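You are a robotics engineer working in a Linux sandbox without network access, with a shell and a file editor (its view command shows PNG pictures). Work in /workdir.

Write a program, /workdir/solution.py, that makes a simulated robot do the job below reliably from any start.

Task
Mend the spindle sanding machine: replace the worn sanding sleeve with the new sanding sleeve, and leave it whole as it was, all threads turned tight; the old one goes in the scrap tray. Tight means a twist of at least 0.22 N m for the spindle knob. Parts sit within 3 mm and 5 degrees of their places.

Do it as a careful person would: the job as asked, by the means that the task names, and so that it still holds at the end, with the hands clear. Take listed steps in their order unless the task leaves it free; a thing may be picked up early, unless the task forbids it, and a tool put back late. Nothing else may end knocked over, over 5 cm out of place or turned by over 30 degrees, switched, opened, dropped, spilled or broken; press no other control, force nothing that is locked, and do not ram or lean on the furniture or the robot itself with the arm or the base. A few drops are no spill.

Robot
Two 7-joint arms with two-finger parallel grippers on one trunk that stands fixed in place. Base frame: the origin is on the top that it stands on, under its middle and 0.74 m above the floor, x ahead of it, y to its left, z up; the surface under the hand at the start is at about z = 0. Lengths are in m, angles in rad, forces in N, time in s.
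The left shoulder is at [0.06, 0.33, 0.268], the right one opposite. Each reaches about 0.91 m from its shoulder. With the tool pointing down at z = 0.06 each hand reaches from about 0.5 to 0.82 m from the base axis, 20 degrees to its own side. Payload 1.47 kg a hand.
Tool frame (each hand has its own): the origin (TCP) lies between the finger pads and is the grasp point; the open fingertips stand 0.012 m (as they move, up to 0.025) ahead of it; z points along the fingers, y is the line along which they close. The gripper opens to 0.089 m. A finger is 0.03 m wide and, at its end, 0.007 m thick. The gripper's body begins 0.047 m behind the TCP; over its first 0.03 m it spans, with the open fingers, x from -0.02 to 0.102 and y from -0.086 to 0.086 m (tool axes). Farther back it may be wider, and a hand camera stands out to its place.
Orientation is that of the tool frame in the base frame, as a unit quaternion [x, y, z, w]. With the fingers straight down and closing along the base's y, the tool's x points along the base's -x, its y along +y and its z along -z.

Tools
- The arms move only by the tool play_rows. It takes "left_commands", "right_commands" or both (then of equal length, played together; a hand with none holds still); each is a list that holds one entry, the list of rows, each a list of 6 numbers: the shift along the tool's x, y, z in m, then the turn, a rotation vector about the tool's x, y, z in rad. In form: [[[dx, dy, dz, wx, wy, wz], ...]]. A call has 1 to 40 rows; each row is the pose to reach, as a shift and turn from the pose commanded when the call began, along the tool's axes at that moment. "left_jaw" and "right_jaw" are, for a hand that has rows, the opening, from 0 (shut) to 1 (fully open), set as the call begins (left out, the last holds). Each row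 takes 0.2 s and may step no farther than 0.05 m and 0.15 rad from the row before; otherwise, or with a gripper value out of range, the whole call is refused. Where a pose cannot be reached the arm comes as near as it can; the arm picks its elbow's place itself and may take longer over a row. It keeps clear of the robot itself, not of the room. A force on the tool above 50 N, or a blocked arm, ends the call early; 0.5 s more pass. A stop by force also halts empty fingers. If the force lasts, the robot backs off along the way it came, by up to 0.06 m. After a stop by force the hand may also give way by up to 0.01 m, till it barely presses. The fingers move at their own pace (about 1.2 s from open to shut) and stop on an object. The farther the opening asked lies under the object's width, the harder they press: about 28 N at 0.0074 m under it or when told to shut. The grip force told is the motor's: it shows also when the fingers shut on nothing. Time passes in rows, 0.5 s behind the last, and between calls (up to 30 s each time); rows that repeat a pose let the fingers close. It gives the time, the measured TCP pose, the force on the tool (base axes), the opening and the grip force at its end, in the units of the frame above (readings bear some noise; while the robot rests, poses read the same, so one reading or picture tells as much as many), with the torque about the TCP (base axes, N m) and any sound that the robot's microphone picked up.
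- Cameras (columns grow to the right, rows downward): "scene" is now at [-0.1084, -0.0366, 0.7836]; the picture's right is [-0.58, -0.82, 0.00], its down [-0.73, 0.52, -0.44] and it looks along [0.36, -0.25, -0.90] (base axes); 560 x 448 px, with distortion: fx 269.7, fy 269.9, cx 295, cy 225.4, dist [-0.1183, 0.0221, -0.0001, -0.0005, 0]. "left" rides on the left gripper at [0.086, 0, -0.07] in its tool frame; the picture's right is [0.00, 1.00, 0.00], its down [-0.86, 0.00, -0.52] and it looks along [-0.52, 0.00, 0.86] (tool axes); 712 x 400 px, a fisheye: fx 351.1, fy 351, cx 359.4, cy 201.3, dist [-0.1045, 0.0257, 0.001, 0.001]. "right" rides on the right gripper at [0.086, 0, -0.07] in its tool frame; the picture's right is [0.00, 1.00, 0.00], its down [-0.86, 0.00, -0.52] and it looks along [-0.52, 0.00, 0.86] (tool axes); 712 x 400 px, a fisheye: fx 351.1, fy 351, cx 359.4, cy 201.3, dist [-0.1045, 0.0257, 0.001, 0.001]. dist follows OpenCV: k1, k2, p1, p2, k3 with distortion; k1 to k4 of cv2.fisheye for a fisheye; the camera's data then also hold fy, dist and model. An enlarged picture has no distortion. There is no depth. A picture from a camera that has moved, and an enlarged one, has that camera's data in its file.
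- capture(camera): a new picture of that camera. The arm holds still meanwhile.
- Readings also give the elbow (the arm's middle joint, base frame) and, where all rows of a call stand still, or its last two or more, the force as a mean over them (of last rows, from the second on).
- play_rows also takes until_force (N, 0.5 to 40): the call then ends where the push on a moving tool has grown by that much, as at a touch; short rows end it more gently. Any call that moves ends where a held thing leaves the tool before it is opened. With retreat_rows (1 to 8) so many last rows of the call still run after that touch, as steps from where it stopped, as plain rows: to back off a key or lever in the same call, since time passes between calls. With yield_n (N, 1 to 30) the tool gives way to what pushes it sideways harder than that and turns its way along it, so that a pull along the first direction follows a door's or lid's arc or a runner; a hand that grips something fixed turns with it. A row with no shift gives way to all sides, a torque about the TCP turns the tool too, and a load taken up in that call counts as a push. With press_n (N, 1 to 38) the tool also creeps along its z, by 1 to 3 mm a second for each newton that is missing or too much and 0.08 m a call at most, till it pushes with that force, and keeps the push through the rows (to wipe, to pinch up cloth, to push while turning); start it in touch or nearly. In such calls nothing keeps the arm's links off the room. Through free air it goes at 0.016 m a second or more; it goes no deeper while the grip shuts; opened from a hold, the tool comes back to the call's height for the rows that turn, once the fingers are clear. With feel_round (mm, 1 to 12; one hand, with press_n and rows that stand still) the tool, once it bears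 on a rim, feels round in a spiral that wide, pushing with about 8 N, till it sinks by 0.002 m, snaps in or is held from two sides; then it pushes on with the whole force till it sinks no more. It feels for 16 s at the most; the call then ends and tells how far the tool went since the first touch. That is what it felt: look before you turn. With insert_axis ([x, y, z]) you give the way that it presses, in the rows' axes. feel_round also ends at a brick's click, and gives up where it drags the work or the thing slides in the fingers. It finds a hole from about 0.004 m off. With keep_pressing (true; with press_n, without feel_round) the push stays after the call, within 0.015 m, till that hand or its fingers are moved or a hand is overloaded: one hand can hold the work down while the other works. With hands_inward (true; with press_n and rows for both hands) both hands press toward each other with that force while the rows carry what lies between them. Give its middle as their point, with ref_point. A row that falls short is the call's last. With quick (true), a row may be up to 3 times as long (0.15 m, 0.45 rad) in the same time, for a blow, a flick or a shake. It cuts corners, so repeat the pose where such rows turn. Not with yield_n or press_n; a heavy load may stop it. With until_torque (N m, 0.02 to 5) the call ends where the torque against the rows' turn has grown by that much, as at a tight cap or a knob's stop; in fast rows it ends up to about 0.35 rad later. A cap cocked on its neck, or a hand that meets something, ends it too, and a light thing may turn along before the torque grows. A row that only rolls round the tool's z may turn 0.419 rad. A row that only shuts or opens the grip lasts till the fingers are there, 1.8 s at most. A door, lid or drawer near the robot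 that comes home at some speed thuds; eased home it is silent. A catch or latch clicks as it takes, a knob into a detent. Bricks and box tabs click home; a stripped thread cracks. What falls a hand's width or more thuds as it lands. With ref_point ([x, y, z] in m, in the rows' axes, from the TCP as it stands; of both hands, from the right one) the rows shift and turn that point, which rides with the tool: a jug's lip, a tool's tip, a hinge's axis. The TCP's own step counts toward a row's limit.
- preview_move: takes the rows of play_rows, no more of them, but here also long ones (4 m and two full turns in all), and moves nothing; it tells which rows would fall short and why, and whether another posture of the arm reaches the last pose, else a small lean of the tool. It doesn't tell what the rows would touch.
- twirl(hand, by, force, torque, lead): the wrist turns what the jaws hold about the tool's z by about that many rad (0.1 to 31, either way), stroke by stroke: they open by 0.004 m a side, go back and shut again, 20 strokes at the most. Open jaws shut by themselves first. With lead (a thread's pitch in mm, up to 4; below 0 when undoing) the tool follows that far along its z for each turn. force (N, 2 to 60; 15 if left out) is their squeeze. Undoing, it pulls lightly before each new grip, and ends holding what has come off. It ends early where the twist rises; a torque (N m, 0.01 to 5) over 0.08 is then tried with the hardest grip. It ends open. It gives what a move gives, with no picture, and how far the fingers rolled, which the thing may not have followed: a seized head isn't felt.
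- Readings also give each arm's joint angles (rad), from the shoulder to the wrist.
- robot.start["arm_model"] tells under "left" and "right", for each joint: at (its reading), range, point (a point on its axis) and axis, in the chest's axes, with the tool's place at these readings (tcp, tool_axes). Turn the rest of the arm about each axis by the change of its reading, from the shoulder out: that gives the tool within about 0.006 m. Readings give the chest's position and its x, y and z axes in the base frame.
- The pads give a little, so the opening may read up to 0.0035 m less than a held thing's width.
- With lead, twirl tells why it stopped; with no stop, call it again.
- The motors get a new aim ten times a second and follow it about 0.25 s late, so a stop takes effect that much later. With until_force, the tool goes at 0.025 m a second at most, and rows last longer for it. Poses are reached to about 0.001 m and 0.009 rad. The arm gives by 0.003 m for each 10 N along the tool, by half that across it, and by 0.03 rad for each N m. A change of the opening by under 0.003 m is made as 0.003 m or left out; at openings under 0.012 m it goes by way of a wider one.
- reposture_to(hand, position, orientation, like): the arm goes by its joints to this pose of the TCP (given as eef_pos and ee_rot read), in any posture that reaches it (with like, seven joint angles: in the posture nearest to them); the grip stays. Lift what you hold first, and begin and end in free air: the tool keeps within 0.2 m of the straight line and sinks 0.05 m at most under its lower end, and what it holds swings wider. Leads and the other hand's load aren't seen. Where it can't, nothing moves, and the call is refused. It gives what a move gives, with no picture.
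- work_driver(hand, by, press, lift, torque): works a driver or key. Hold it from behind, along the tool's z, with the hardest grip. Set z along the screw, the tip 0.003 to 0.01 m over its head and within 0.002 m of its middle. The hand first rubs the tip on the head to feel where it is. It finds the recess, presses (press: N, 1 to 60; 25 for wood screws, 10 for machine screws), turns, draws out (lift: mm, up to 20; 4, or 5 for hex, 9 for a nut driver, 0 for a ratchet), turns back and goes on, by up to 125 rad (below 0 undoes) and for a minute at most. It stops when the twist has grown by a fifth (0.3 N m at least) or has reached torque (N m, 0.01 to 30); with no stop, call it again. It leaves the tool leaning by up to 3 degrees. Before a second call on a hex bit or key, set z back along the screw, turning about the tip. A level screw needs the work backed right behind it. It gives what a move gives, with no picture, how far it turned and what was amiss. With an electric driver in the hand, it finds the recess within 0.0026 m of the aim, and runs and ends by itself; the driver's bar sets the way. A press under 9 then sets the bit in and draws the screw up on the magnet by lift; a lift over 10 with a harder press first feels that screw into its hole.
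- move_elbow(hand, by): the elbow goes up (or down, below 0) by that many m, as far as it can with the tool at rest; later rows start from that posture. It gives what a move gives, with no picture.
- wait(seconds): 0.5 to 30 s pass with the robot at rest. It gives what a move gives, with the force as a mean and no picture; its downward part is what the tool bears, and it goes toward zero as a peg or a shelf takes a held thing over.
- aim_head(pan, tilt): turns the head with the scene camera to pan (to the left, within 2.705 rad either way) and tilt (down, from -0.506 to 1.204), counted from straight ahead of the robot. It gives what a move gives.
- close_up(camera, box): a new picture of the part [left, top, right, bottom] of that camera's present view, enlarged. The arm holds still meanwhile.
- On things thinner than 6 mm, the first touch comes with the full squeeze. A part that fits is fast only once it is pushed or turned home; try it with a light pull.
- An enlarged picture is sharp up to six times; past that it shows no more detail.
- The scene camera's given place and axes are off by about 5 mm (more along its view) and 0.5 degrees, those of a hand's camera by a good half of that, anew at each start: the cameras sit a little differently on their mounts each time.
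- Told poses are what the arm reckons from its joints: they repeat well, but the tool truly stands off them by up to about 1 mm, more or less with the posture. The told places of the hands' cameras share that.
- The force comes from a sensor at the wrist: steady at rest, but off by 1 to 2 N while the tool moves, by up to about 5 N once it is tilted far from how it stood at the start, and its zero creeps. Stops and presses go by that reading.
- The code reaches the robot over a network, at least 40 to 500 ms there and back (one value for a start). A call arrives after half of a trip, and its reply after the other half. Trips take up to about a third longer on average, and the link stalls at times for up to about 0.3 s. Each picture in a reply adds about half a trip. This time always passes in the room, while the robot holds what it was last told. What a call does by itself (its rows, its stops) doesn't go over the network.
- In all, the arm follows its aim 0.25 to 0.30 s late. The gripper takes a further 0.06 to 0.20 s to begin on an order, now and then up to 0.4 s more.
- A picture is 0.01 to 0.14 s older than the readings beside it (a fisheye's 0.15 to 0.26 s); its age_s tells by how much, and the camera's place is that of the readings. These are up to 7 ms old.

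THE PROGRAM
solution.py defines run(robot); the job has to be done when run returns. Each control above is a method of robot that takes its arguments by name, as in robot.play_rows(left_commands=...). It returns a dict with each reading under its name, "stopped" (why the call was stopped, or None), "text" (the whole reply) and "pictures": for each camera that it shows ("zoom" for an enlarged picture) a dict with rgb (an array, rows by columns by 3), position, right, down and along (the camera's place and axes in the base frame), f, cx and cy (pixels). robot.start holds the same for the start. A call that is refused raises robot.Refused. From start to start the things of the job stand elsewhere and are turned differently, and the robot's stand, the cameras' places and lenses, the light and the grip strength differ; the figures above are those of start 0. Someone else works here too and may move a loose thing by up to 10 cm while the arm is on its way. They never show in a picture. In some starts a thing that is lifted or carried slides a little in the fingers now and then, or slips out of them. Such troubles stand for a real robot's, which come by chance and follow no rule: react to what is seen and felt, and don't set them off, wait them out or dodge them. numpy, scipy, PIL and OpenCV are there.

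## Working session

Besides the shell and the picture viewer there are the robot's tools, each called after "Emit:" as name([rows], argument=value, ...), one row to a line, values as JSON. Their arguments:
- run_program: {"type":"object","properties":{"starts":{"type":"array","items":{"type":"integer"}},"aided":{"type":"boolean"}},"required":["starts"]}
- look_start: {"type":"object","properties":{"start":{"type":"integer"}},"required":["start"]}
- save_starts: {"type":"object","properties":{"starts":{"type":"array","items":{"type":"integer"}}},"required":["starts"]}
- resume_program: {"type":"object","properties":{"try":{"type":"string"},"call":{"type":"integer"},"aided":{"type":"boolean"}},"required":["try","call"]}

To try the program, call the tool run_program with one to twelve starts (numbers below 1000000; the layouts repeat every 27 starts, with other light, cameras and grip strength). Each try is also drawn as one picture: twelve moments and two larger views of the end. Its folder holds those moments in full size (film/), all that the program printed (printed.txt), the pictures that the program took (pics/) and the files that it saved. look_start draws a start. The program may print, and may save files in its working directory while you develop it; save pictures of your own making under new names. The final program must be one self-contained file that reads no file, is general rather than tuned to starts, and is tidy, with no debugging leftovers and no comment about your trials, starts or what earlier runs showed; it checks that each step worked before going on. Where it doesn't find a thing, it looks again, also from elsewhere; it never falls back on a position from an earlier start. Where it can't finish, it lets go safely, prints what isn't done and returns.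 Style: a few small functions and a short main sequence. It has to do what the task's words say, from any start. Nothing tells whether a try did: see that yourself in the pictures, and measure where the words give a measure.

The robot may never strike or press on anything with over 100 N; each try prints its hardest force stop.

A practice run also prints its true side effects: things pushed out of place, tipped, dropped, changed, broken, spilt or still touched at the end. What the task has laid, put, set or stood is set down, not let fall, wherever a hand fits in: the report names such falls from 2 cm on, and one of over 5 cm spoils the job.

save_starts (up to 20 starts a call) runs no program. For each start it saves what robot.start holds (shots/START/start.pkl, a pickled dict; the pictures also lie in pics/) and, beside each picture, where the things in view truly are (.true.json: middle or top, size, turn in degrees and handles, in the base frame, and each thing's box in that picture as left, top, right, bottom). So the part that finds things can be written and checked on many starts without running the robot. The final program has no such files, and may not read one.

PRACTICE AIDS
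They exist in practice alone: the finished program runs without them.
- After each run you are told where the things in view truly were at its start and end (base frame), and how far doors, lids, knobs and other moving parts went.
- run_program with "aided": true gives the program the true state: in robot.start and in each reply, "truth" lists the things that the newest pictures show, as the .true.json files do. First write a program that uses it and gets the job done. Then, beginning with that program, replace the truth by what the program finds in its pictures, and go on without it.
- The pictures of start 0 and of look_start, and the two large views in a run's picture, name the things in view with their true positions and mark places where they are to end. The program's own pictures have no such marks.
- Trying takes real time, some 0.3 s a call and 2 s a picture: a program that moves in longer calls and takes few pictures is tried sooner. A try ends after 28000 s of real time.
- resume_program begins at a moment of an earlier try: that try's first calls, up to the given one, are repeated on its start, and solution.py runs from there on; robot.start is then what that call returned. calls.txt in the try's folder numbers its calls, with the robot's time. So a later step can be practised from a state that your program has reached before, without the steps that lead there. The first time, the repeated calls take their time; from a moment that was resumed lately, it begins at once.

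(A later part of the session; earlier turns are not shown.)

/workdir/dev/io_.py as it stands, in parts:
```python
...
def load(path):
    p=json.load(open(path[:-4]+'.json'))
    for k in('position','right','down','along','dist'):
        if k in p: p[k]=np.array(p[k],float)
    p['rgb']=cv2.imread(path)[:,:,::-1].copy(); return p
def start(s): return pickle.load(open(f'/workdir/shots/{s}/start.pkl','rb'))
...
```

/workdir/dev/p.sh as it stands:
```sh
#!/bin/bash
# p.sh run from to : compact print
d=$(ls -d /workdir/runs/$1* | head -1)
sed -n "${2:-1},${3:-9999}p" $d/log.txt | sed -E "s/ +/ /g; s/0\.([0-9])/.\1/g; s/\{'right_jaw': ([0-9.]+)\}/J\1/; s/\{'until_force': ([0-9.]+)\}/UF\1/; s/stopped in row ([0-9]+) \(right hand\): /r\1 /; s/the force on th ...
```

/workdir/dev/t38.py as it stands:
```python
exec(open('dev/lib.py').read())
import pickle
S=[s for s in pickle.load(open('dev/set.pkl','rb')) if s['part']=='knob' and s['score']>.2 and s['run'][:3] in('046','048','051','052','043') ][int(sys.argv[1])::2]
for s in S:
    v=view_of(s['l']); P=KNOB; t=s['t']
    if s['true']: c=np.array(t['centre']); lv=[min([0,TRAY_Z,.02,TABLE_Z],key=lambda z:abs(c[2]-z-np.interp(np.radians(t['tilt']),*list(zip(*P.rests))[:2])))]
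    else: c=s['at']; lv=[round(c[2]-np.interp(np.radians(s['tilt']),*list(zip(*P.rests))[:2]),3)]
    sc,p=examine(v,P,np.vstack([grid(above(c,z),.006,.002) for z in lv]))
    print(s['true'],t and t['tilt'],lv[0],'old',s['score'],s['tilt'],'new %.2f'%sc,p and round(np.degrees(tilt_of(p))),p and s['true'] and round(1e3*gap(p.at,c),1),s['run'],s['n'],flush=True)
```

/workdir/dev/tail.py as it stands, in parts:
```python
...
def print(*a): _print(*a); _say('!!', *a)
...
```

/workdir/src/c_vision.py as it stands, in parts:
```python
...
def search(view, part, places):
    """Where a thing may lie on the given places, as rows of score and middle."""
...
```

```bash
cd /workdir && n=$(grep -n "DROP knob #324" runs/055_start8/log.txt | head -1 | cut -d: -f1); W=170 dev/p.sh 055_start8 $n 9999 | grep -v "STATE\|capture\|close_up\|preview" | sed -E 's/ q=\[[^]]*\]//; s/ T=[-.0-9]+//' | head -90
```

```text
!! DROP knob #324 [ .24 -.2 .26] -> ([.284, -.068, .017], 63)
!! Mishap: dropped.
== let_go t=719.8
 #325 play1 J.84 t=721.2 p=[ .2403 -.195 .2604] yaw=.643 z=[0. 0.] F=[.5, -.5, -.5] w=.0745 e=.48 
 #326 play2 t=722.4 p=[ .2397 -.1952 .3006] yaw=.643 z=[0. 0.] F=[.3, -.6, -.3] w=.0745 e=.49 
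== fetch knob t=722.4
 #327 play2 t=723.6 p=[ .2396 -.1952 .3006] yaw=.643 z=[0. 0.] F=[.4, -.8, -.3] w=.0745 e=.49 
 * examine machine .76 [ .2395 -.1956 .068 ] tilt=0 hd=.04 (.0s)
 #329 play4 t=725.7 p=[ .2392 -.1961 .2206] yaw=.643 z=[0. 0.] F=[.5, -.5, -.2] w=.0745 e=.48 
 * measure machine .79 [ .2394 -.1956 .068 ] tilt=0 hd=.00 (.0s)
 * on_spindle knob .11 [ .2392 -.1955 .1765] tilt=0 hd=.37 (.0s)
== pick_up knob t=725.7
 #331 play3 t=727.6 p=[ .2395 -.1964 .2999] yaw=.643 z=[0. 0.] F=[.5, -.7, -.3] w=.0745 e=.49 
 #332 play14 t=731.3 p=[ .2392 -.1952 .2995] yaw=2.239 z=[-.001 -.002] F=[.6, -.6, -.4] w=.0745 e=.49 
 * examine knob .15 [ .2117 -.2254 .086 ] tilt=90 hd=2.18 (.9s)
 * search knob n=20734 [ .4364 .28 -.065 .017 ] (3.2s)
 #336 play12 t=739.9 p=[ .2802 -.0643 .2999] yaw=.880 z=[-.001 -.007] F=[.5, -.7, -.4] w=.0745 e=.55 
 * examine knob .74 [ .2834 -.0687 .017 ] tilt=61 hd=1.34 (3.4s)
 #340 play2 t=745.6 p=[ .2837 -.0691 .3002] yaw=.990 z=[-.001 -.007] F=[.4, -.4, -.5] w=.0745 e=.55 
 #341 play40 {'until_force': 8, 'right_jaw': .66} t=755.2 p=[ .2883 -.0615 .0893] yaw=.993 z=[-.002 -.005] F=[-1.0, -1.4, 2.8] w=.0588 e=.56 
 * examine knob .63 [ .2832 -.0686 .017 ] tilt=61 hd=1.32 (3.8s)
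 #344 play6 UF8 t=761.3 p=[ .2886 -.0617 .089 ] yaw=.992 z=[ .005 -.009] F=[.0, -2.0, 2.4] w=.0588 e=.56 STOP r3 force
 #345 play2 t=762.5 p=[ .2877 -.0608 .0924] yaw=.992 z=[-.003 -.004] F=[.3, -.4, -.5] w=.0585 e=.56 
 #346 play2 J.66 t=763.7 p=[ .2891 -.0583 .0923] yaw=.999 z=[-.003 .01 ] F=[.4, -.3, -.2] w=.0585 e=.56 
 #347 play15 UF8 t=765.1 p=[ .2896 -.0578 .0899] yaw=.999 z=[-.002 .008] F=[-.4, -1.1, 1.6] w=.0585 e=.56 STOP r3 force
!! - the hand did not get through to its place.
== let_go t=765.1
 #348 play1 J.84 t=766.6 p=[ .2897 -.0579 .0899] yaw=.999 z=[-.002 .008] F=[.4, -.4, -.2] w=.0745 e=.56 
 #349 play7 t=768.8 p=[ .2898 -.058 .2997] yaw=.999 z=[-0. .004] F=[.5, -.5, -.4] w=.0745 e=.56 
== fetch knob t=768.8
== pick_up knob t=768.8
 #350 play3 t=77.2 p=[ .2835 -.0685 .3002] yaw=.865 z=[-.001 -.007] F=[.6, -.4, -.5] w=.0745 e=.55 
 * examine knob .74 [ .2835 -.069 .017 ] tilt=61 hd=1.34 (3.8s)
 #354 play3 t=776.6 p=[ .2838 -.0688 .2999] yaw=.737 z=[-.006 -0. ] F=[.5, -.5, -.4] w=.0745 e=.55 
 #355 play40 {'until_force': 8, 'right_jaw': .66} t=786.2 p=[ .2893 -.0632 .0895] yaw=.738 z=[-.003 -.003] F=[-.5, -.8, 2.7] w=.0588 e=.56 
 * examine knob .70 [ .283 -.0684 .017 ] tilt=61 hd=1.34 (3.6s)
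 #358 play6 UF8 t=792.0 p=[ .2894 -.0636 .0895] yaw=.738 z=[-.002 -.005] F=[-1.0, -1.5, 2.9] w=.0588 e=.56 STOP r3 force
 #359 play2 t=793.2 p=[ .2898 -.063 .0928] yaw=.738 z=[-.006 -0. ] F=[.5, -.6, -.4] w=.0585 e=.57 
 #360 play2 J.66 t=794.4 p=[ .2926 -.0602 .0927] yaw=.730 z=[0. .004] F=[.3, -.7, -.2] w=.0585 e=.57 
 #361 play15 UF8 t=795.8 p=[ .2929 -.0602 .0898] yaw=.728 z=[.001 .003] F=[.4, -.6, .3] w=.0585 e=.57 STOP r3 force
!! - the hand did not get through to its place.
== let_go t=795.8
 #362 play1 J.84 t=797.3 p=[ .2928 -.0602 .0898] yaw=.730 z=[0. .004] F=[.5, -.6, -.3] w=.0745 e=.57 
 #363 play7 t=799.5 p=[ .2925 -.0601 .3005] yaw=.728 z=[0. .004] F=[.5, -.5, -.4] w=.0745 e=.55 
== fetch knob t=799.5
== pick_up knob t=799.5
 #364 play3 t=80.9 p=[ .2824 -.0688 .2996] yaw=.867 z=[-.006 -.001] F=[.6, -.3, -.4] w=.0745 e=.55 
 * examine knob .78 [ .2835 -.0691 .017 ] tilt=61 hd=1.34 (4.0s)
 #368 play5 t=807.9 p=[ .2836 -.0688 .2997] yaw=.471 z=[-.001 .004] F=[.6, -.6, -.5] w=.0745 e=.55 
 #369 play40 {'until_force': 8, 'right_jaw': .66} t=817.5 p=[ .2908 -.0655 .0895] yaw=.471 z=[-0. .002] F=[.3, -.6, 1.8] w=.0588 e=.56 
 * examine knob .78 [ .2827 -.0683 .017 ] tilt=61 hd=1.34 (3.4s)
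 #372 play6 UF8 t=823.0 p=[ .2907 -.0658 .0893] yaw=.472 z=[ .001 -.004] F=[.1, -1.2, 2.2] w=.0588 e=.56 STOP r2 force
 #373 play2 t=824.2 p=[ .291 -.0657 .0936] yaw=.472 z=[.001 .002] F=[.6, -.6, -.6] w=.0585 e=.56 
 #374 play2 J.66 t=825.5 p=[ .2936 -.0627 .0934] yaw=.472 z=[-0. .002] F=[.6, -.8, -.4] w=.0585 e=.56 
 #375 play15 UF8 t=827.0 p=[ .2938 -.0627 .0895] yaw=.472 z=[ .003 -.003] F=[.0, -.8, 1.6] w=.0588 e=.56 STOP r3 force
!! - the hand did not get through to its place.
== let_go t=827.0
 #376 play1 J.84 t=828.4 p=[ .2938 -.0628 .0895] yaw=.472 z=[ 0. -.002] F=[.7, -.6, -.3] w=.0748 e=.56 
 #377 play7 t=83.7 p=[ .2947 -.0633 .2996] yaw=.471 z=[-.003 .003] F=[.6, -.5, -.4] w=.0748 e=.55 
== fetch knob t=83.7
== pick_up knob t=83.7
 #378 play5 t=832.5 p=[ .2829 -.0689 .2996] yaw=.869 z=[-.003 .005] F=[.9, -.8, -.5] w=.0748 e=.55 
 * examine knob .78 [ .2831 -.0692 .017 ] tilt=61 hd=1.34 (4.0s)
 #382 play23 t=843.2 p=[ .2836 -.0693 .3002] yaw=-1.895 z=[.002 .001] F=[.6, -.6, -.6] w=.0748 e=.52 
 #383 play3 t=844.6 p=[ .2833 -.0699 .2997] yaw=-2.149 z=[-.002 .004] F=[.8, -.8, -.7] w=.0748 e=.52 
 #384 play40 {'until_force': 8, 'right_jaw': .66} t=854.3 p=[ .2783 -.0762 .0893] yaw=-2.149 z=[-.001 .002] F=[.6, -.6, .0] w=.0588 e=.54 
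 * examine knob .42 [ .3133 -.0945 .086 ] tilt=90 hd=.74 (1.5s)
!! - the knob lies otherwise than it seemed.
== let_go t=854.3
 #387 play1 J.84 t=858.1 p=[ .2783 -.0763 .0893] yaw=-2.147 z=[-0. .004] F=[.7, -.7, -.3] w=.0748 e=.54 
 #388 play7 t=86.4 p=[ .2783 -.0767 .2998] yaw=-2.147 z=[-0. .004] F=[.8, -.7, -.6] w=.0748 e=.51 
== fetch knob t=86.4
== pick_up knob t=86.4
 #389 play23 t=865.8 p=[ .3121 -.0941 .2999] yaw=.624 z=[-.003 .001] F=[.6, -.7, -.5] w=.0748 e=.55 
 #390 play2 t=867.0 p=[ .313 -.0947 .3 ] yaw=.749 z=[-.003 .001] F=[.4, -.6, -.5] w=.0748 e=.55 
 * examine knob .75 [ .2833 -.0687 .017 ] tilt=61 hd=1.34 (4.7s)
 #394 play6 t=874.9 p=[ .2838 -.0687 .2999] yaw=.208 z=[-0. .002] F=[.9, -.7, -.6] w=.0748 e=.55 
 #395 play40 {'until_force': 8, 'right_jaw': .66} t=884.5 p=[ .2919 -.0669 .0894] yaw=.210 z=[0. 0.] F=[.8, -1.6, 1.1] w=.0588 e=.57 
 * examine knob .79 [ .2829 -.0683 .017 ] tilt=61 hd=1.33 (5.1s)
 #398 play6 UF8 t=891.9 p=[ .2918 -.0665 .0895] yaw=.210 z=[-.002 -0. ] F=[.0, -.1, 1.5] w=.0588 e=.56 STOP r3 force
 #399 play2 t=893.1 p=[ .292 -.0667 .0937] yaw=.210 z=[-0. .004] F=[.8, -.7, -.4] w=.0588 e=.57 
 #400 play2 J.66 t=894.4 p=[ .2952 -.0665 .0938] yaw=.200 z=[-0. .002] F=[.8, -.7, -.3] w=.0588 e=.56 
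 #401 play15 UF8 t=895.8 p=[ .2948 -.0663 .0896] yaw=.202 z=[-.002 -0. ] F=[.0, -.9, 1.5] w=.0588 e=.56 STOP r3 force
!! - the hand did not get through to its place.
== let_go t=895.8
 #402 play1 J.84 t=897.2 p=[ .2948 -.0664 .0896] yaw=.200 z=[-.002 -0. ] F=[.8, -.7, -.2] w=.0748 e=.56 
 #403 play7 t=899.4 p=[ .2937 -.0667 .2997] yaw=.200 z=[0. 0.] F=[1.0, -.8, -.5] w=.0748 e=.55 
!! Not done: tightening the knob, checking the tray.
```

```bash
cd /workdir && cat dev/lib.py dev/show.py dev/r38.sh dev/t42.py dev/mkset.py; ls dev
```

```text
import sys,time,glob; sys.path.insert(0,'/workdir/dev')
from io_ import load,save,truth
exec(''.join(open(f).read() for f in sorted(glob.glob('/workdir/src/*.py'))))
np.set_printoptions(precision=4,suppress=True,linewidth=200)
def draw(view,items,scale=1):
    im=cv2.resize(view.picture['rgb'],None,fx=scale,fy=scale,interpolation=cv2.INTER_CUBIC)
    for part,pose in items:
        if pose is None: continue
        e=part.edges[showing(part,pose.turn.inv().apply(view.camera()[0]-pose.at))]
        for u in view.project(pose.at+pose.turn.apply(e[:,0])): cv2.circle(im,tuple(((u+.5)*scale-.5).round().astype(int).tolist()),1,(0,255,255),-1)
    return im
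import json
PARTS={p.name:p for p in (DISC,TRAY,NEW,WORN,WASHER,KNOB)}
def looks(run):
    d=sorted(glob.glob(f'/workdir/runs/{run}*'))[0]; L=json.load(open(glob.glob(d+'/**/looks.json',recursive=True)[0]))
    F=[f for f in sorted(glob.glob(d+'/pics/*_right.png')+glob.glob(d+'/pics/*_zoom.png'),key=lambda f:int(f.split('/')[-1].split('_')[0]))]
    for l in L[::-1]:
        eye=np.array(l['at'])+Rot.from_quat(l['q']).apply([.086,0,-.07])
        while F:
            f=F.pop()
            if ('zoom' in f)==bool(l['zoom']) and np.linalg.norm(json.load(open(f[:-4]+'.json'))['position']-eye)<0.015: l['file']=f; break
    L=[l for l in L if 'file' in l]
    D={}
    for l in L:
        n=l['n']
        while n in D: n+=.01
        D[n]=l
    return D
def view_of(l,mount=None): return View(load(l['file']),Pose(np.array(l['at']),Rot.from_quat(l['q'])),np.array(l['mount']) if mount is None else mount)
class A:
    def __init__(s): s.solid=np.ones(VOXELS.shape[:-1],bool); s.known={}
    def see(s,v):
        s.solid&=~v.has('green',VOXELS); s.skyline=np.float32(np.maximum(0.02*s.solid[0],0.07*np.cumprod(s.solid[1:],0).sum(0)))
def T(l,k): return ([t for t in l['truth'] if k in t['name']] or [None])[0]
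exec(open('dev/lib.py').read())
# show.py run:n[:part] ...  draws looks (nearest n), with examine fit
KEY={'knob':KNOB,'washer':WASHER,'new':NEW,'worn':WORN}
ims=[]
for a in sys.argv[1:]:
    run,n,*k=a.split(':'); L=looks(run); l=L[min(L,key=lambda m:abs(m-int(n)))]; v=view_of(l); items=[]
    if k:
        t=T(l,k[0]); c=np.array(t['centre']); P=KEY[k[0]]; floor=min([0,TRAY_Z,.02,TABLE_Z],key=lambda z:abs(c[2]-z-np.interp(np.radians(t['tilt']),*list(zip(*P.rests))[:2]))) if t['tilt']<100 or P is KNOB else min([0,TRAY_Z,.02,TABLE_Z],key=lambda z:abs(c[2]-z-half(P)))
        s,p=examine(v,P,grid(above(c,floor),.01,.002)); print(a,t['centre'],t['tilt'],round(s,2),p and p.at); items=[(P,p)]
    im=draw(v,items); h,w=im.shape[:2]; f=500/max(h,w); im=cv2.resize(im,None,fx=f,fy=f,interpolation=cv2.INTER_AREA); ims.append(cv2.copyMakeBorder(im,0,500-im.shape[0],0,500-im.shape[1],0))
save('dev/v.png',ims,3)
cd /workdir; (python3 dev/t38.py 0 > /tmp/a0 & python3 dev/t38.py 1 > /tmp/a1; wait); cat /tmp/a0 /tmp/a1 > /tmp/a; echo TRUE low or wrong; awk '$1=="True" && ($8<0.55 || ($2-$9>10) || ($9-$2>10))' /tmp/a; echo FALSE high; awk '$1=="False" && $8>0.36' /tmp/a; wc -l /tmp/a
exec(open('dev/lib.py').read())
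import re,os
key,P={'worn':('worn',WORN),'knob':('knob',KNOB)}[sys.argv[1]]
for d in sorted(glob.glob('runs/05[24]*'))[int(sys.argv[2])::2]:
    if sorted(glob.glob(d+'*'))[0]!=d: continue
    L=looks(d[5:]); lines=open(d+'/log.txt').read().split('\n'); want=[]
    for a,b in zip(lines,lines[1:]):
        n=re.match(r'\s*#(\d+) capture',a)
        if n and b.startswith(' * search '+key) and int(n[1]) in L: want.append(int(n[1]))
    want=want[:3]; arm=A(); res=[]
    if not want: continue
    st=[json.loads(l[9:]) for l in lines if l.startswith('   STATE')]; arm.known={k:np.array(v) for k,v in st[0]['known'].items()}
    for n,l in L.items():
        if n>max(want): break
        if l['zoom']: continue
        v=view_of(l); arm.see(v)
        if n in want:
            t=T(l,key); 
            if not t: res.append('-'); continue
            c=np.array(t['centre']); t0=time.time(); rows=search(v,P,resting_places(arm,P,BENCH)); dt=time.time()-t0
            for o in l['truth']:
                if key not in o['name'] and any(k in o['name'] for k in('knob','washer','sanding sleeve')): rows=rows[gap(rows[:,1:],np.array(o['centre']))>.025]
            g=gap(rows[:,1:],c); res.append(f"{rows[g<.025,0].max(initial=0):.2f}/{rows[g>.04,0].max(initial=0):.2f}")
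    print(d[5:],t and (t['centre'],t['tilt']),res,round(dt),flush=True)
exec(open('dev/lib.py').read())
import re,pickle,os
S=[]
for d in sorted(glob.glob('runs/04[3-9]*')+glob.glob('runs/05*')):
    if not os.path.exists(d+'/log.txt') or not os.path.exists(d+'/looks.json'): continue
    try: L=looks(d[5:]+'/'*0) if sorted(glob.glob(d+'*'))[0]==d else None
    except Exception as e: print(d,e); continue
    if L is None: continue
    lines=open(d+'/log.txt').read().split('\n')
    for a,b in zip(lines,lines[1:]):
        m=re.match(r'\s*#(\d+) close_up',a); k=re.match(r' \* examine (.*?) (-?\d\.\d\d) \[(.*?)\] tilt=(\d+)',b)
        if m and k and int(m[1]) in L:
            l=L[int(m[1])]; at=np.array(k[3].split(),float); t=T(l,k[1].split()[0]) if l['truth'] else None
            S.append(dict(run=d[5:],n=int(m[1]),l=l,part=k[1],score=float(k[2]),at=at,tilt=int(k[4]),true=bool(t and gap(at,np.array(t['centre']))<0.012),t=t))
pickle.dump(S,open('dev/set.pkl','wb'))
import collections; print(collections.Counter((s['part'],s['true'],s['score']>.3) for s in S))
_opt.py
_state.py
base.py
build.sh
col.py
crop.py
e1.py
e2.py
e3.py
e4.py
e5.py
e6.py
e7.py
e8.py
e9.py
fit0.py
inject.py
io_.py
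knobset.pkl
lib.py
m.py
mis.sh
mkset.py
p.sh
r38.sh
r40.sh
rb.py
resume.py
s0.png
s1.png
s2.png
scores.py
set.pkl
sheet.py
show.py
sub.py
summ.py
t1.py
t10.py
t11.py
t12.py
t13.py
t14.py
t15.py
t16.py
t17.py
t18.py
t19.py
t2.py
t20.py
t21.py
t22.py
t23.py
t24.py
t25.py
t26.py
t27.py
t28.py
t29.py
t3.py
t30.py
t31.py
t32.py
t33.py
t34.py
t35.py
t36.py
t37.py
t38.py
t39.py
t4.py
t40.py
t41.py
t42.py
t5.py
t6.py
t6b.py
t7.py
t8.py
t9.py
tail.py
v.png
x1.py
x2.py
x3.py
x4.py
x4.sh
x4b.py
x5.py
x6.py
x7.py
x8.py
x9.py
zooms.py
```

```bash
cd /workdir && python3 - <<'E'
import numpy as np, glob, pickle
ns={}
exec(''.join(open(f).read() for f in sorted(glob.glob('src/*.py'))),ns)
V=ns['VOXELS']
for r in sorted(glob.glob('runs/055_*')):
    f=sorted(glob.glob(r+'/bare*.npy'),key=lambda s:int(s.split('bare')[1][:-4]))[-1]
    s=np.load(f); free=V[0][~s[0]]
    out=[]
    for y in (-0.6,-0.5,-0.4,-0.3,0.0,0.1):
        m=free[np.abs(free[:,1]-y)<0.02]; out.append(np.percentile(m[:,0],99).round(2) if len(m) else None)
    m=free[np.abs(free[:,0]-0.3)<0.1]
    print(r,out,'ymin',np.percentile(m[:,1],0.3).round(2))
st=pickle.load(open(glob.glob('shots/*/start.pkl')[0],'rb'))
print([j['range'] for j in st['arm_model']['right']['joints']] if 'joints' in st['arm_model']['right'] else st['arm_model']['right'])
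E
```

```text
runs/055_start10 [np.float64(0.7), np.float64(0.7), np.float64(0.69), np.float64(0.7), np.float64(0.69), np.float64(0.69)] ymin -0.7
runs/055_start13 [np.float64(0.69), np.float64(0.7), np.float64(0.7), np.float64(0.7), np.float64(0.7), np.float64(0.7)] ymin -0.7
runs/055_start14 [np.float64(0.74), np.float64(0.72), np.float64(0.74), np.float64(0.74), np.float64(0.48), np.float64(0.53)] ymin -0.8
runs/055_start17 [np.float64(0.7), np.float64(0.7), np.float64(0.69), np.float64(0.69), np.float64(0.68), np.float64(0.68)] ymin -0.7
runs/055_start2 [np.float64(0.74), np.float64(0.74), np.float64(0.74), np.float64(0.74), np.float64(0.74), np.float64(0.74)] ymin -0.7
runs/055_start21 [np.float64(0.69), np.float64(0.69), np.float64(0.69), np.float64(0.7), np.float64(0.69), np.float64(0.69)] ymin -0.7
runs/055_start23 [np.float64(0.69), np.float64(0.68), np.float64(0.69), np.float64(0.69), np.float64(0.44), np.float64(0.68)] ymin -0.7
runs/055_start24 [np.float64(0.62), np.float64(0.69), np.float64(0.92), np.float64(0.86), np.float64(0.69), np.float64(0.69)] ymin -0.7
runs/055_start26 [np.float64(0.69), np.float64(0.69), np.float64(0.69), np.float64(0.69), np.float64(0.69), np.float64(0.69)] ymin -0.7
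runs/055_start5 [np.float64(0.6), np.float64(0.62), np.float64(0.69), np.float64(0.41), np.float64(0.69), np.float64(0.69)] ymin -0.7
runs/055_start6 [np.float64(0.69), np.float64(0.69), np.float64(0.69), np.float64(0.69), np.float64(0.69), np.float64(0.69)] ymin -0.7
runs/055_start8 [np.float64(0.69), np.float64(0.68), np.float64(0.69), np.float64(0.69), np.float64(0.44), np.float64(0.68)] ymin -0.7
{'at': [-0.95051, -0.57282, 0.40684, 2.13, 0.21607, 1.54427, 2.53457], 'range': [[-3.05433, 3.05433], [-2.02458, 2.05949], [-3.05433, 3.05433], [-0.05236, 3.15905], [-3.05433, 3.05433], [-1.65806, 3.10669], [-3.05433, 3.05433]], 'point': [[0.06, -0.33, 0.0], [0.06, -0.33, 0.0], [-0.0323, -0.2008, 0.2463], [0.0082, -0.2217, 0.2724], [0.3001, -0.4048, 0.3399], [0.3001, -0.4048, 0.3399], [0.3627, -0.4484, 0.2431]], 'axis': [[0.0, 0.0, 1.0], [0.8137, 0.5812, 0.0], [-0.315, 0.441, 0.8404], [0.5541, 0.8044, -0.2144], [0.8203, -0.5715, -0.0239], [0.5716, 0.8205, -0.0001], [0.0021, -0.0016, -1.0]], 'slides': [False, False, False, False, False, False, False], 'tcp': [0.363, -0.4486, 0.0933], 'tool_axes': [[-1.0, 0.0014, -0.0021], [0.0014, 1.0, -0.0016], [0.0021, -0.0016, -1.0]]}
```

```bash
cd /workdir && python3 - <<'E'
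import re,glob,numpy as np
for d in sorted(glob.glob('runs/05[2-5]*')):
    try: L=open(d+'/log.txt').read().split('\n')
    except: continue
    part=None
    for l in L:
        if l.startswith('== stand_up'): part=l.split()[2]
        m=re.search(r"#(\d+) play\d+ \{'until_force': 4\} .*p=\[(.*?)\] yaw=(\S+) z=\[(.*?)\].*q=\[(.*?)\] e=(\S+)",l)
        if m:
            p=np.array(m[2].split(),float); z=np.array(m[4].split(),float); lean=np.arcsin(np.linalg.norm(z))
            if lean>0.3:
                b=np.arctan2(p[1]+.33,p[0]-.06); roll=(float(m[3])-b+np.pi)%(2*np.pi)-np.pi
                print(d[5:],m[1],part,p.round(3),f"r={np.hypot(p[0]-.06,p[1]+.33):.2f} roll={roll:.1f} lean={lean:.2f} q={m[5]} e={m[6]}",'LEANT' if 'leant' in l else '')
E
```

```text
054_start0 147 knob [ 0.062 -0.59   0.054] r=0.26 roll=-1.2 lean=1.24 q=0.5, 0.3, 0.4 e=0.53 
054_start13 131 knob [ 0.36  -0.41   0.052] r=0.31 roll=1.2 lean=1.24 q=1.0, -1.1, -2.0 e=0.39 
054_start13 177 knob [ 0.06  -0.59   0.054] r=0.26 roll=-1.2 lean=1.24 q=0.5, 0.3, 0.3 e=0.53 
054_start13 242 knob [ 0.06  -0.59   0.052] r=0.26 roll=-1.2 lean=1.24 q=0.9, 0.3, -0.1 e=0.53 
054_start13 495 knob [ 0.39  -0.53   0.026] r=0.39 roll=-1.6 lean=1.06 q=0.4, 0.6, 0.1 e=0.49 
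054_start14 134 knob [ 0.24 -0.08  0.03] r=0.31 roll=-2.0 lean=1.25 q=-2.0, -0.8, 2.5 e=0.44 
054_start21 147 knob [ 0.06  -0.59   0.052] r=0.26 roll=-1.2 lean=1.24 q=0.5, 0.3, 0.3 e=0.53 
054_start22 188 knob [0.21  0.04  0.025] r=0.40 roll=1.6 lean=1.06 q=-0.9, 0.6, 0.5 e=0.48 
054_start22 446 knob [0.21  0.07  0.025] r=0.43 roll=-1.6 lean=1.06 q=-0.2, 0.8, 0.8 e=0.44 
054_start25 150 knob [0.15  0.07  0.027] r=0.41 roll=1.6 lean=1.25 q=-0.4, 0.7, -0.1 e=0.45 
054_start25 354 knob [0.3   0.01  0.027] r=0.42 roll=-2.0 lean=1.25 q=0.0, 1.0, 0.5 e=0.39 
054_start5 129 knob [0.33  0.009 0.04 ] r=0.43 roll=-1.2 lean=1.06 q=-1.7, -0.8, 2.1 e=0.46 
054_start5 203 knob [ 0.06  -0.59   0.053] r=0.26 roll=-1.2 lean=1.25 q=0.5, 0.3, 0.3 e=0.53 
054_start5 230 knob [0.36  0.04  0.028] r=0.48 roll=-1.6 lean=1.25 q=-0.0, 1.0, 0.6 e=0.40 
054_start5 425 knob [0.24  0.011 0.028] r=0.39 roll=-2.0 lean=1.25 q=0.4, 0.8, 0.1 e=0.43 
054_start7 157 knob [0.24  0.01  0.028] r=0.38 roll=-1.6 lean=1.25 q=-0.0, 0.8, 0.6 e=0.44 
054_start7 372 knob [0.15  0.161 0.025] r=0.50 roll=1.2 lean=1.06 q=-0.7, 0.6, 0.3 e=0.47 
055_start13 272 knob [ 0.36  -0.41   0.052] r=0.31 roll=1.2 lean=1.24 q=1.1, -0.9, -2.0 e=0.43 
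055_start13 298 knob [ 0.45  -0.56   0.029] r=0.45 roll=-1.2 lean=1.25 q=0.1, 0.7, 0.4 e=0.47 
055_start14 143 knob [0.183 0.043 0.038] r=0.39 roll=1.3 lean=1.25 q=-0.3, 0.5, -0.3 e=0.49 LEANT
055_start14 166 knob [ 0.09  -0.59   0.047] r=0.26 roll=-1.6 lean=1.24 q=0.5, 0.4, 0.2 e=0.51 
055_start14 195 knob [ 0.421 -0.501  0.054] r=0.40 roll=1.2 lean=1.24 q=1.2, -1.5, -2.0 e=0.28 
055_start14 222 knob [ 0.09  -0.591  0.047] r=0.26 roll=-2.0 lean=1.24 q=0.5, 0.5, 0.0 e=0.49 
055_start17 138 knob [ 0.42  -0.38   0.024] r=0.36 roll=1.2 lean=1.06 q=0.3, 0.6, -0.9 e=0.49 
055_start17 436 knob [0.33  0.01  0.025] r=0.43 roll=-2.0 lean=1.25 q=-0.0, 1.0, 0.5 e=0.38 
055_start2 167 knob [0.33  0.071 0.028] r=0.48 roll=-1.2 lean=1.25 q=-0.2, 0.9, 0.7 e=0.43 
055_start21 271 new [0.33  0.1   0.054] r=0.51 roll=-1.2 lean=1.25 q=-0.2, 0.8, 0.7 e=0.44 
055_start21 455 knob [ 0.06  -0.591  0.034] r=0.26 roll=-1.2 lean=1.05 q=0.2, 0.2, 0.5 e=0.54 
055_start23 221 new [0.36  0.04  0.055] r=0.48 roll=-1.6 lean=1.26 q=-0.1, 0.9, 0.7 e=0.41 
055_start24 363 knob [0.27  0.01  0.027] r=0.40 roll=-2.0 lean=1.25 q=0.4, 0.9, 0.1 e=0.42 
055_start26 223 new [0.302 0.01  0.052] r=0.42 roll=-2.0 lean=1.25 q=-2.2, -1.0, 2.4 e=0.39 
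055_start26 268 new [0.24  0.13  0.054] r=0.49 roll=-1.2 lean=1.25 q=-0.1, 0.7, 0.6 e=0.46 
055_start6 212 knob [ 0.389 -0.471  0.025] r=0.36 roll=-1.2 lean=1.06 q=-0.1, 0.5, 0.6 e=0.51 
055_start8 228 new [0.12  0.1   0.043] r=0.43 roll=1.2 lean=1.25 q=-0.7, 0.6, 0.2 e=0.49 
```

```bash
cd /workdir && grep -n "capture\|close_up\|examine washer\|search washer" runs/055_start10/log.txt | sed -n '/#13[2-9]/,$p' | cut -c1-110 | head -24; python3 dev/show.py 055_start10:136 055_start10:137 055_start10:138
```

```text
169:  #132 capture new [0.19, 0.168, 0.038]/0 drum[0.354, -0.327, 0.024]/90 spin[0.24, 0.04, 0.013]/0 worn[0.2
179:  #136 capture new [0.19, 0.168, 0.038]/0 drum[0.354, -0.327, 0.024]/90 spin[0.24, 0.04, 0.013]/0 worn[0.2
180:  #137 close_up 
181: * examine washer 0.06 [ 0.3416 -0.3332  0.0045] tilt=0 hd=0.00  (0.0s)
182:  #138 capture new [0.19, 0.168, 0.038]/0 drum[0.354, -0.327, 0.024]/90 spin[0.24, 0.04, 0.013]/0 worn[0.2
183: * search washer n=3847 [ 0.3731 -0.04    0.365   0.0045] (0.3s)
185:  #140 capture new [0.19, 0.168, 0.038]/0 drum[0.354, -0.327, 0.024]/90 spin[0.24, 0.04, 0.013]/0 worn[0.2
186:  #141 close_up 
187: * examine washer 0.17 [ 0.3171 -0.2999  0.0725] tilt=0 hd=-0.00  (0.2s)
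189:  #143 capture new [0.19, 0.168, 0.038]/0 drum[0.354, -0.327, 0.024]/90 spin[0.24, 0.04, 0.013]/0 worn[0.2
190:  #144 close_up 
191: * examine washer 0.24 [ 0.3089 -0.2802  0.0165] tilt=0 hd=-0.00  (0.3s)
193:  #146 capture new [0.19, 0.168, 0.038]/0 drum[0.354, -0.327, 0.024]/90 spin[0.24, 0.04, 0.013]/0 worn[0.2
194: * search washer n=3805 [ 0.4635 -0.04    0.35    0.0045] (0.3s)
197:  #149 capture new [0.19, 0.168, 0.038]/0 drum[0.354, -0.327, 0.024]/90 spin[0.24, 0.04, 0.013]/0 worn[0.2
198:  #150 close_up 
199: * examine washer 0.05 [-0.014   0.334   0.0165] tilt=0 hd=-0.10  (0.2s)
201:  #152 capture new [0.19, 0.168, 0.038]/0 drum[0.354, -0.327, 0.024]/90 spin[0.24, 0.04, 0.013]/0 worn[0.2
202: * search washer n=5188 [ 0.3975  0.24   -0.21    0.0725] (0.4s)
205:  #155 capture new [0.19, 0.168, 0.038]/0 drum[0.354, -0.327, 0.024]/90 spin[0.24, 0.04, 0.013]/0 worn[0.2
206:  #156 close_up 
207: * examine washer 0.16 [ 0.2175 -0.2292  0.0725] tilt=0 hd=-0.00  (0.5s)
209:  #158 capture new [0.19, 0.168, 0.038]/0 drum[0.354, -0.327, 0.024]/90 spin[0.24, 0.04, 0.013]/0 worn[0.2
210:  #159 close_up 
```

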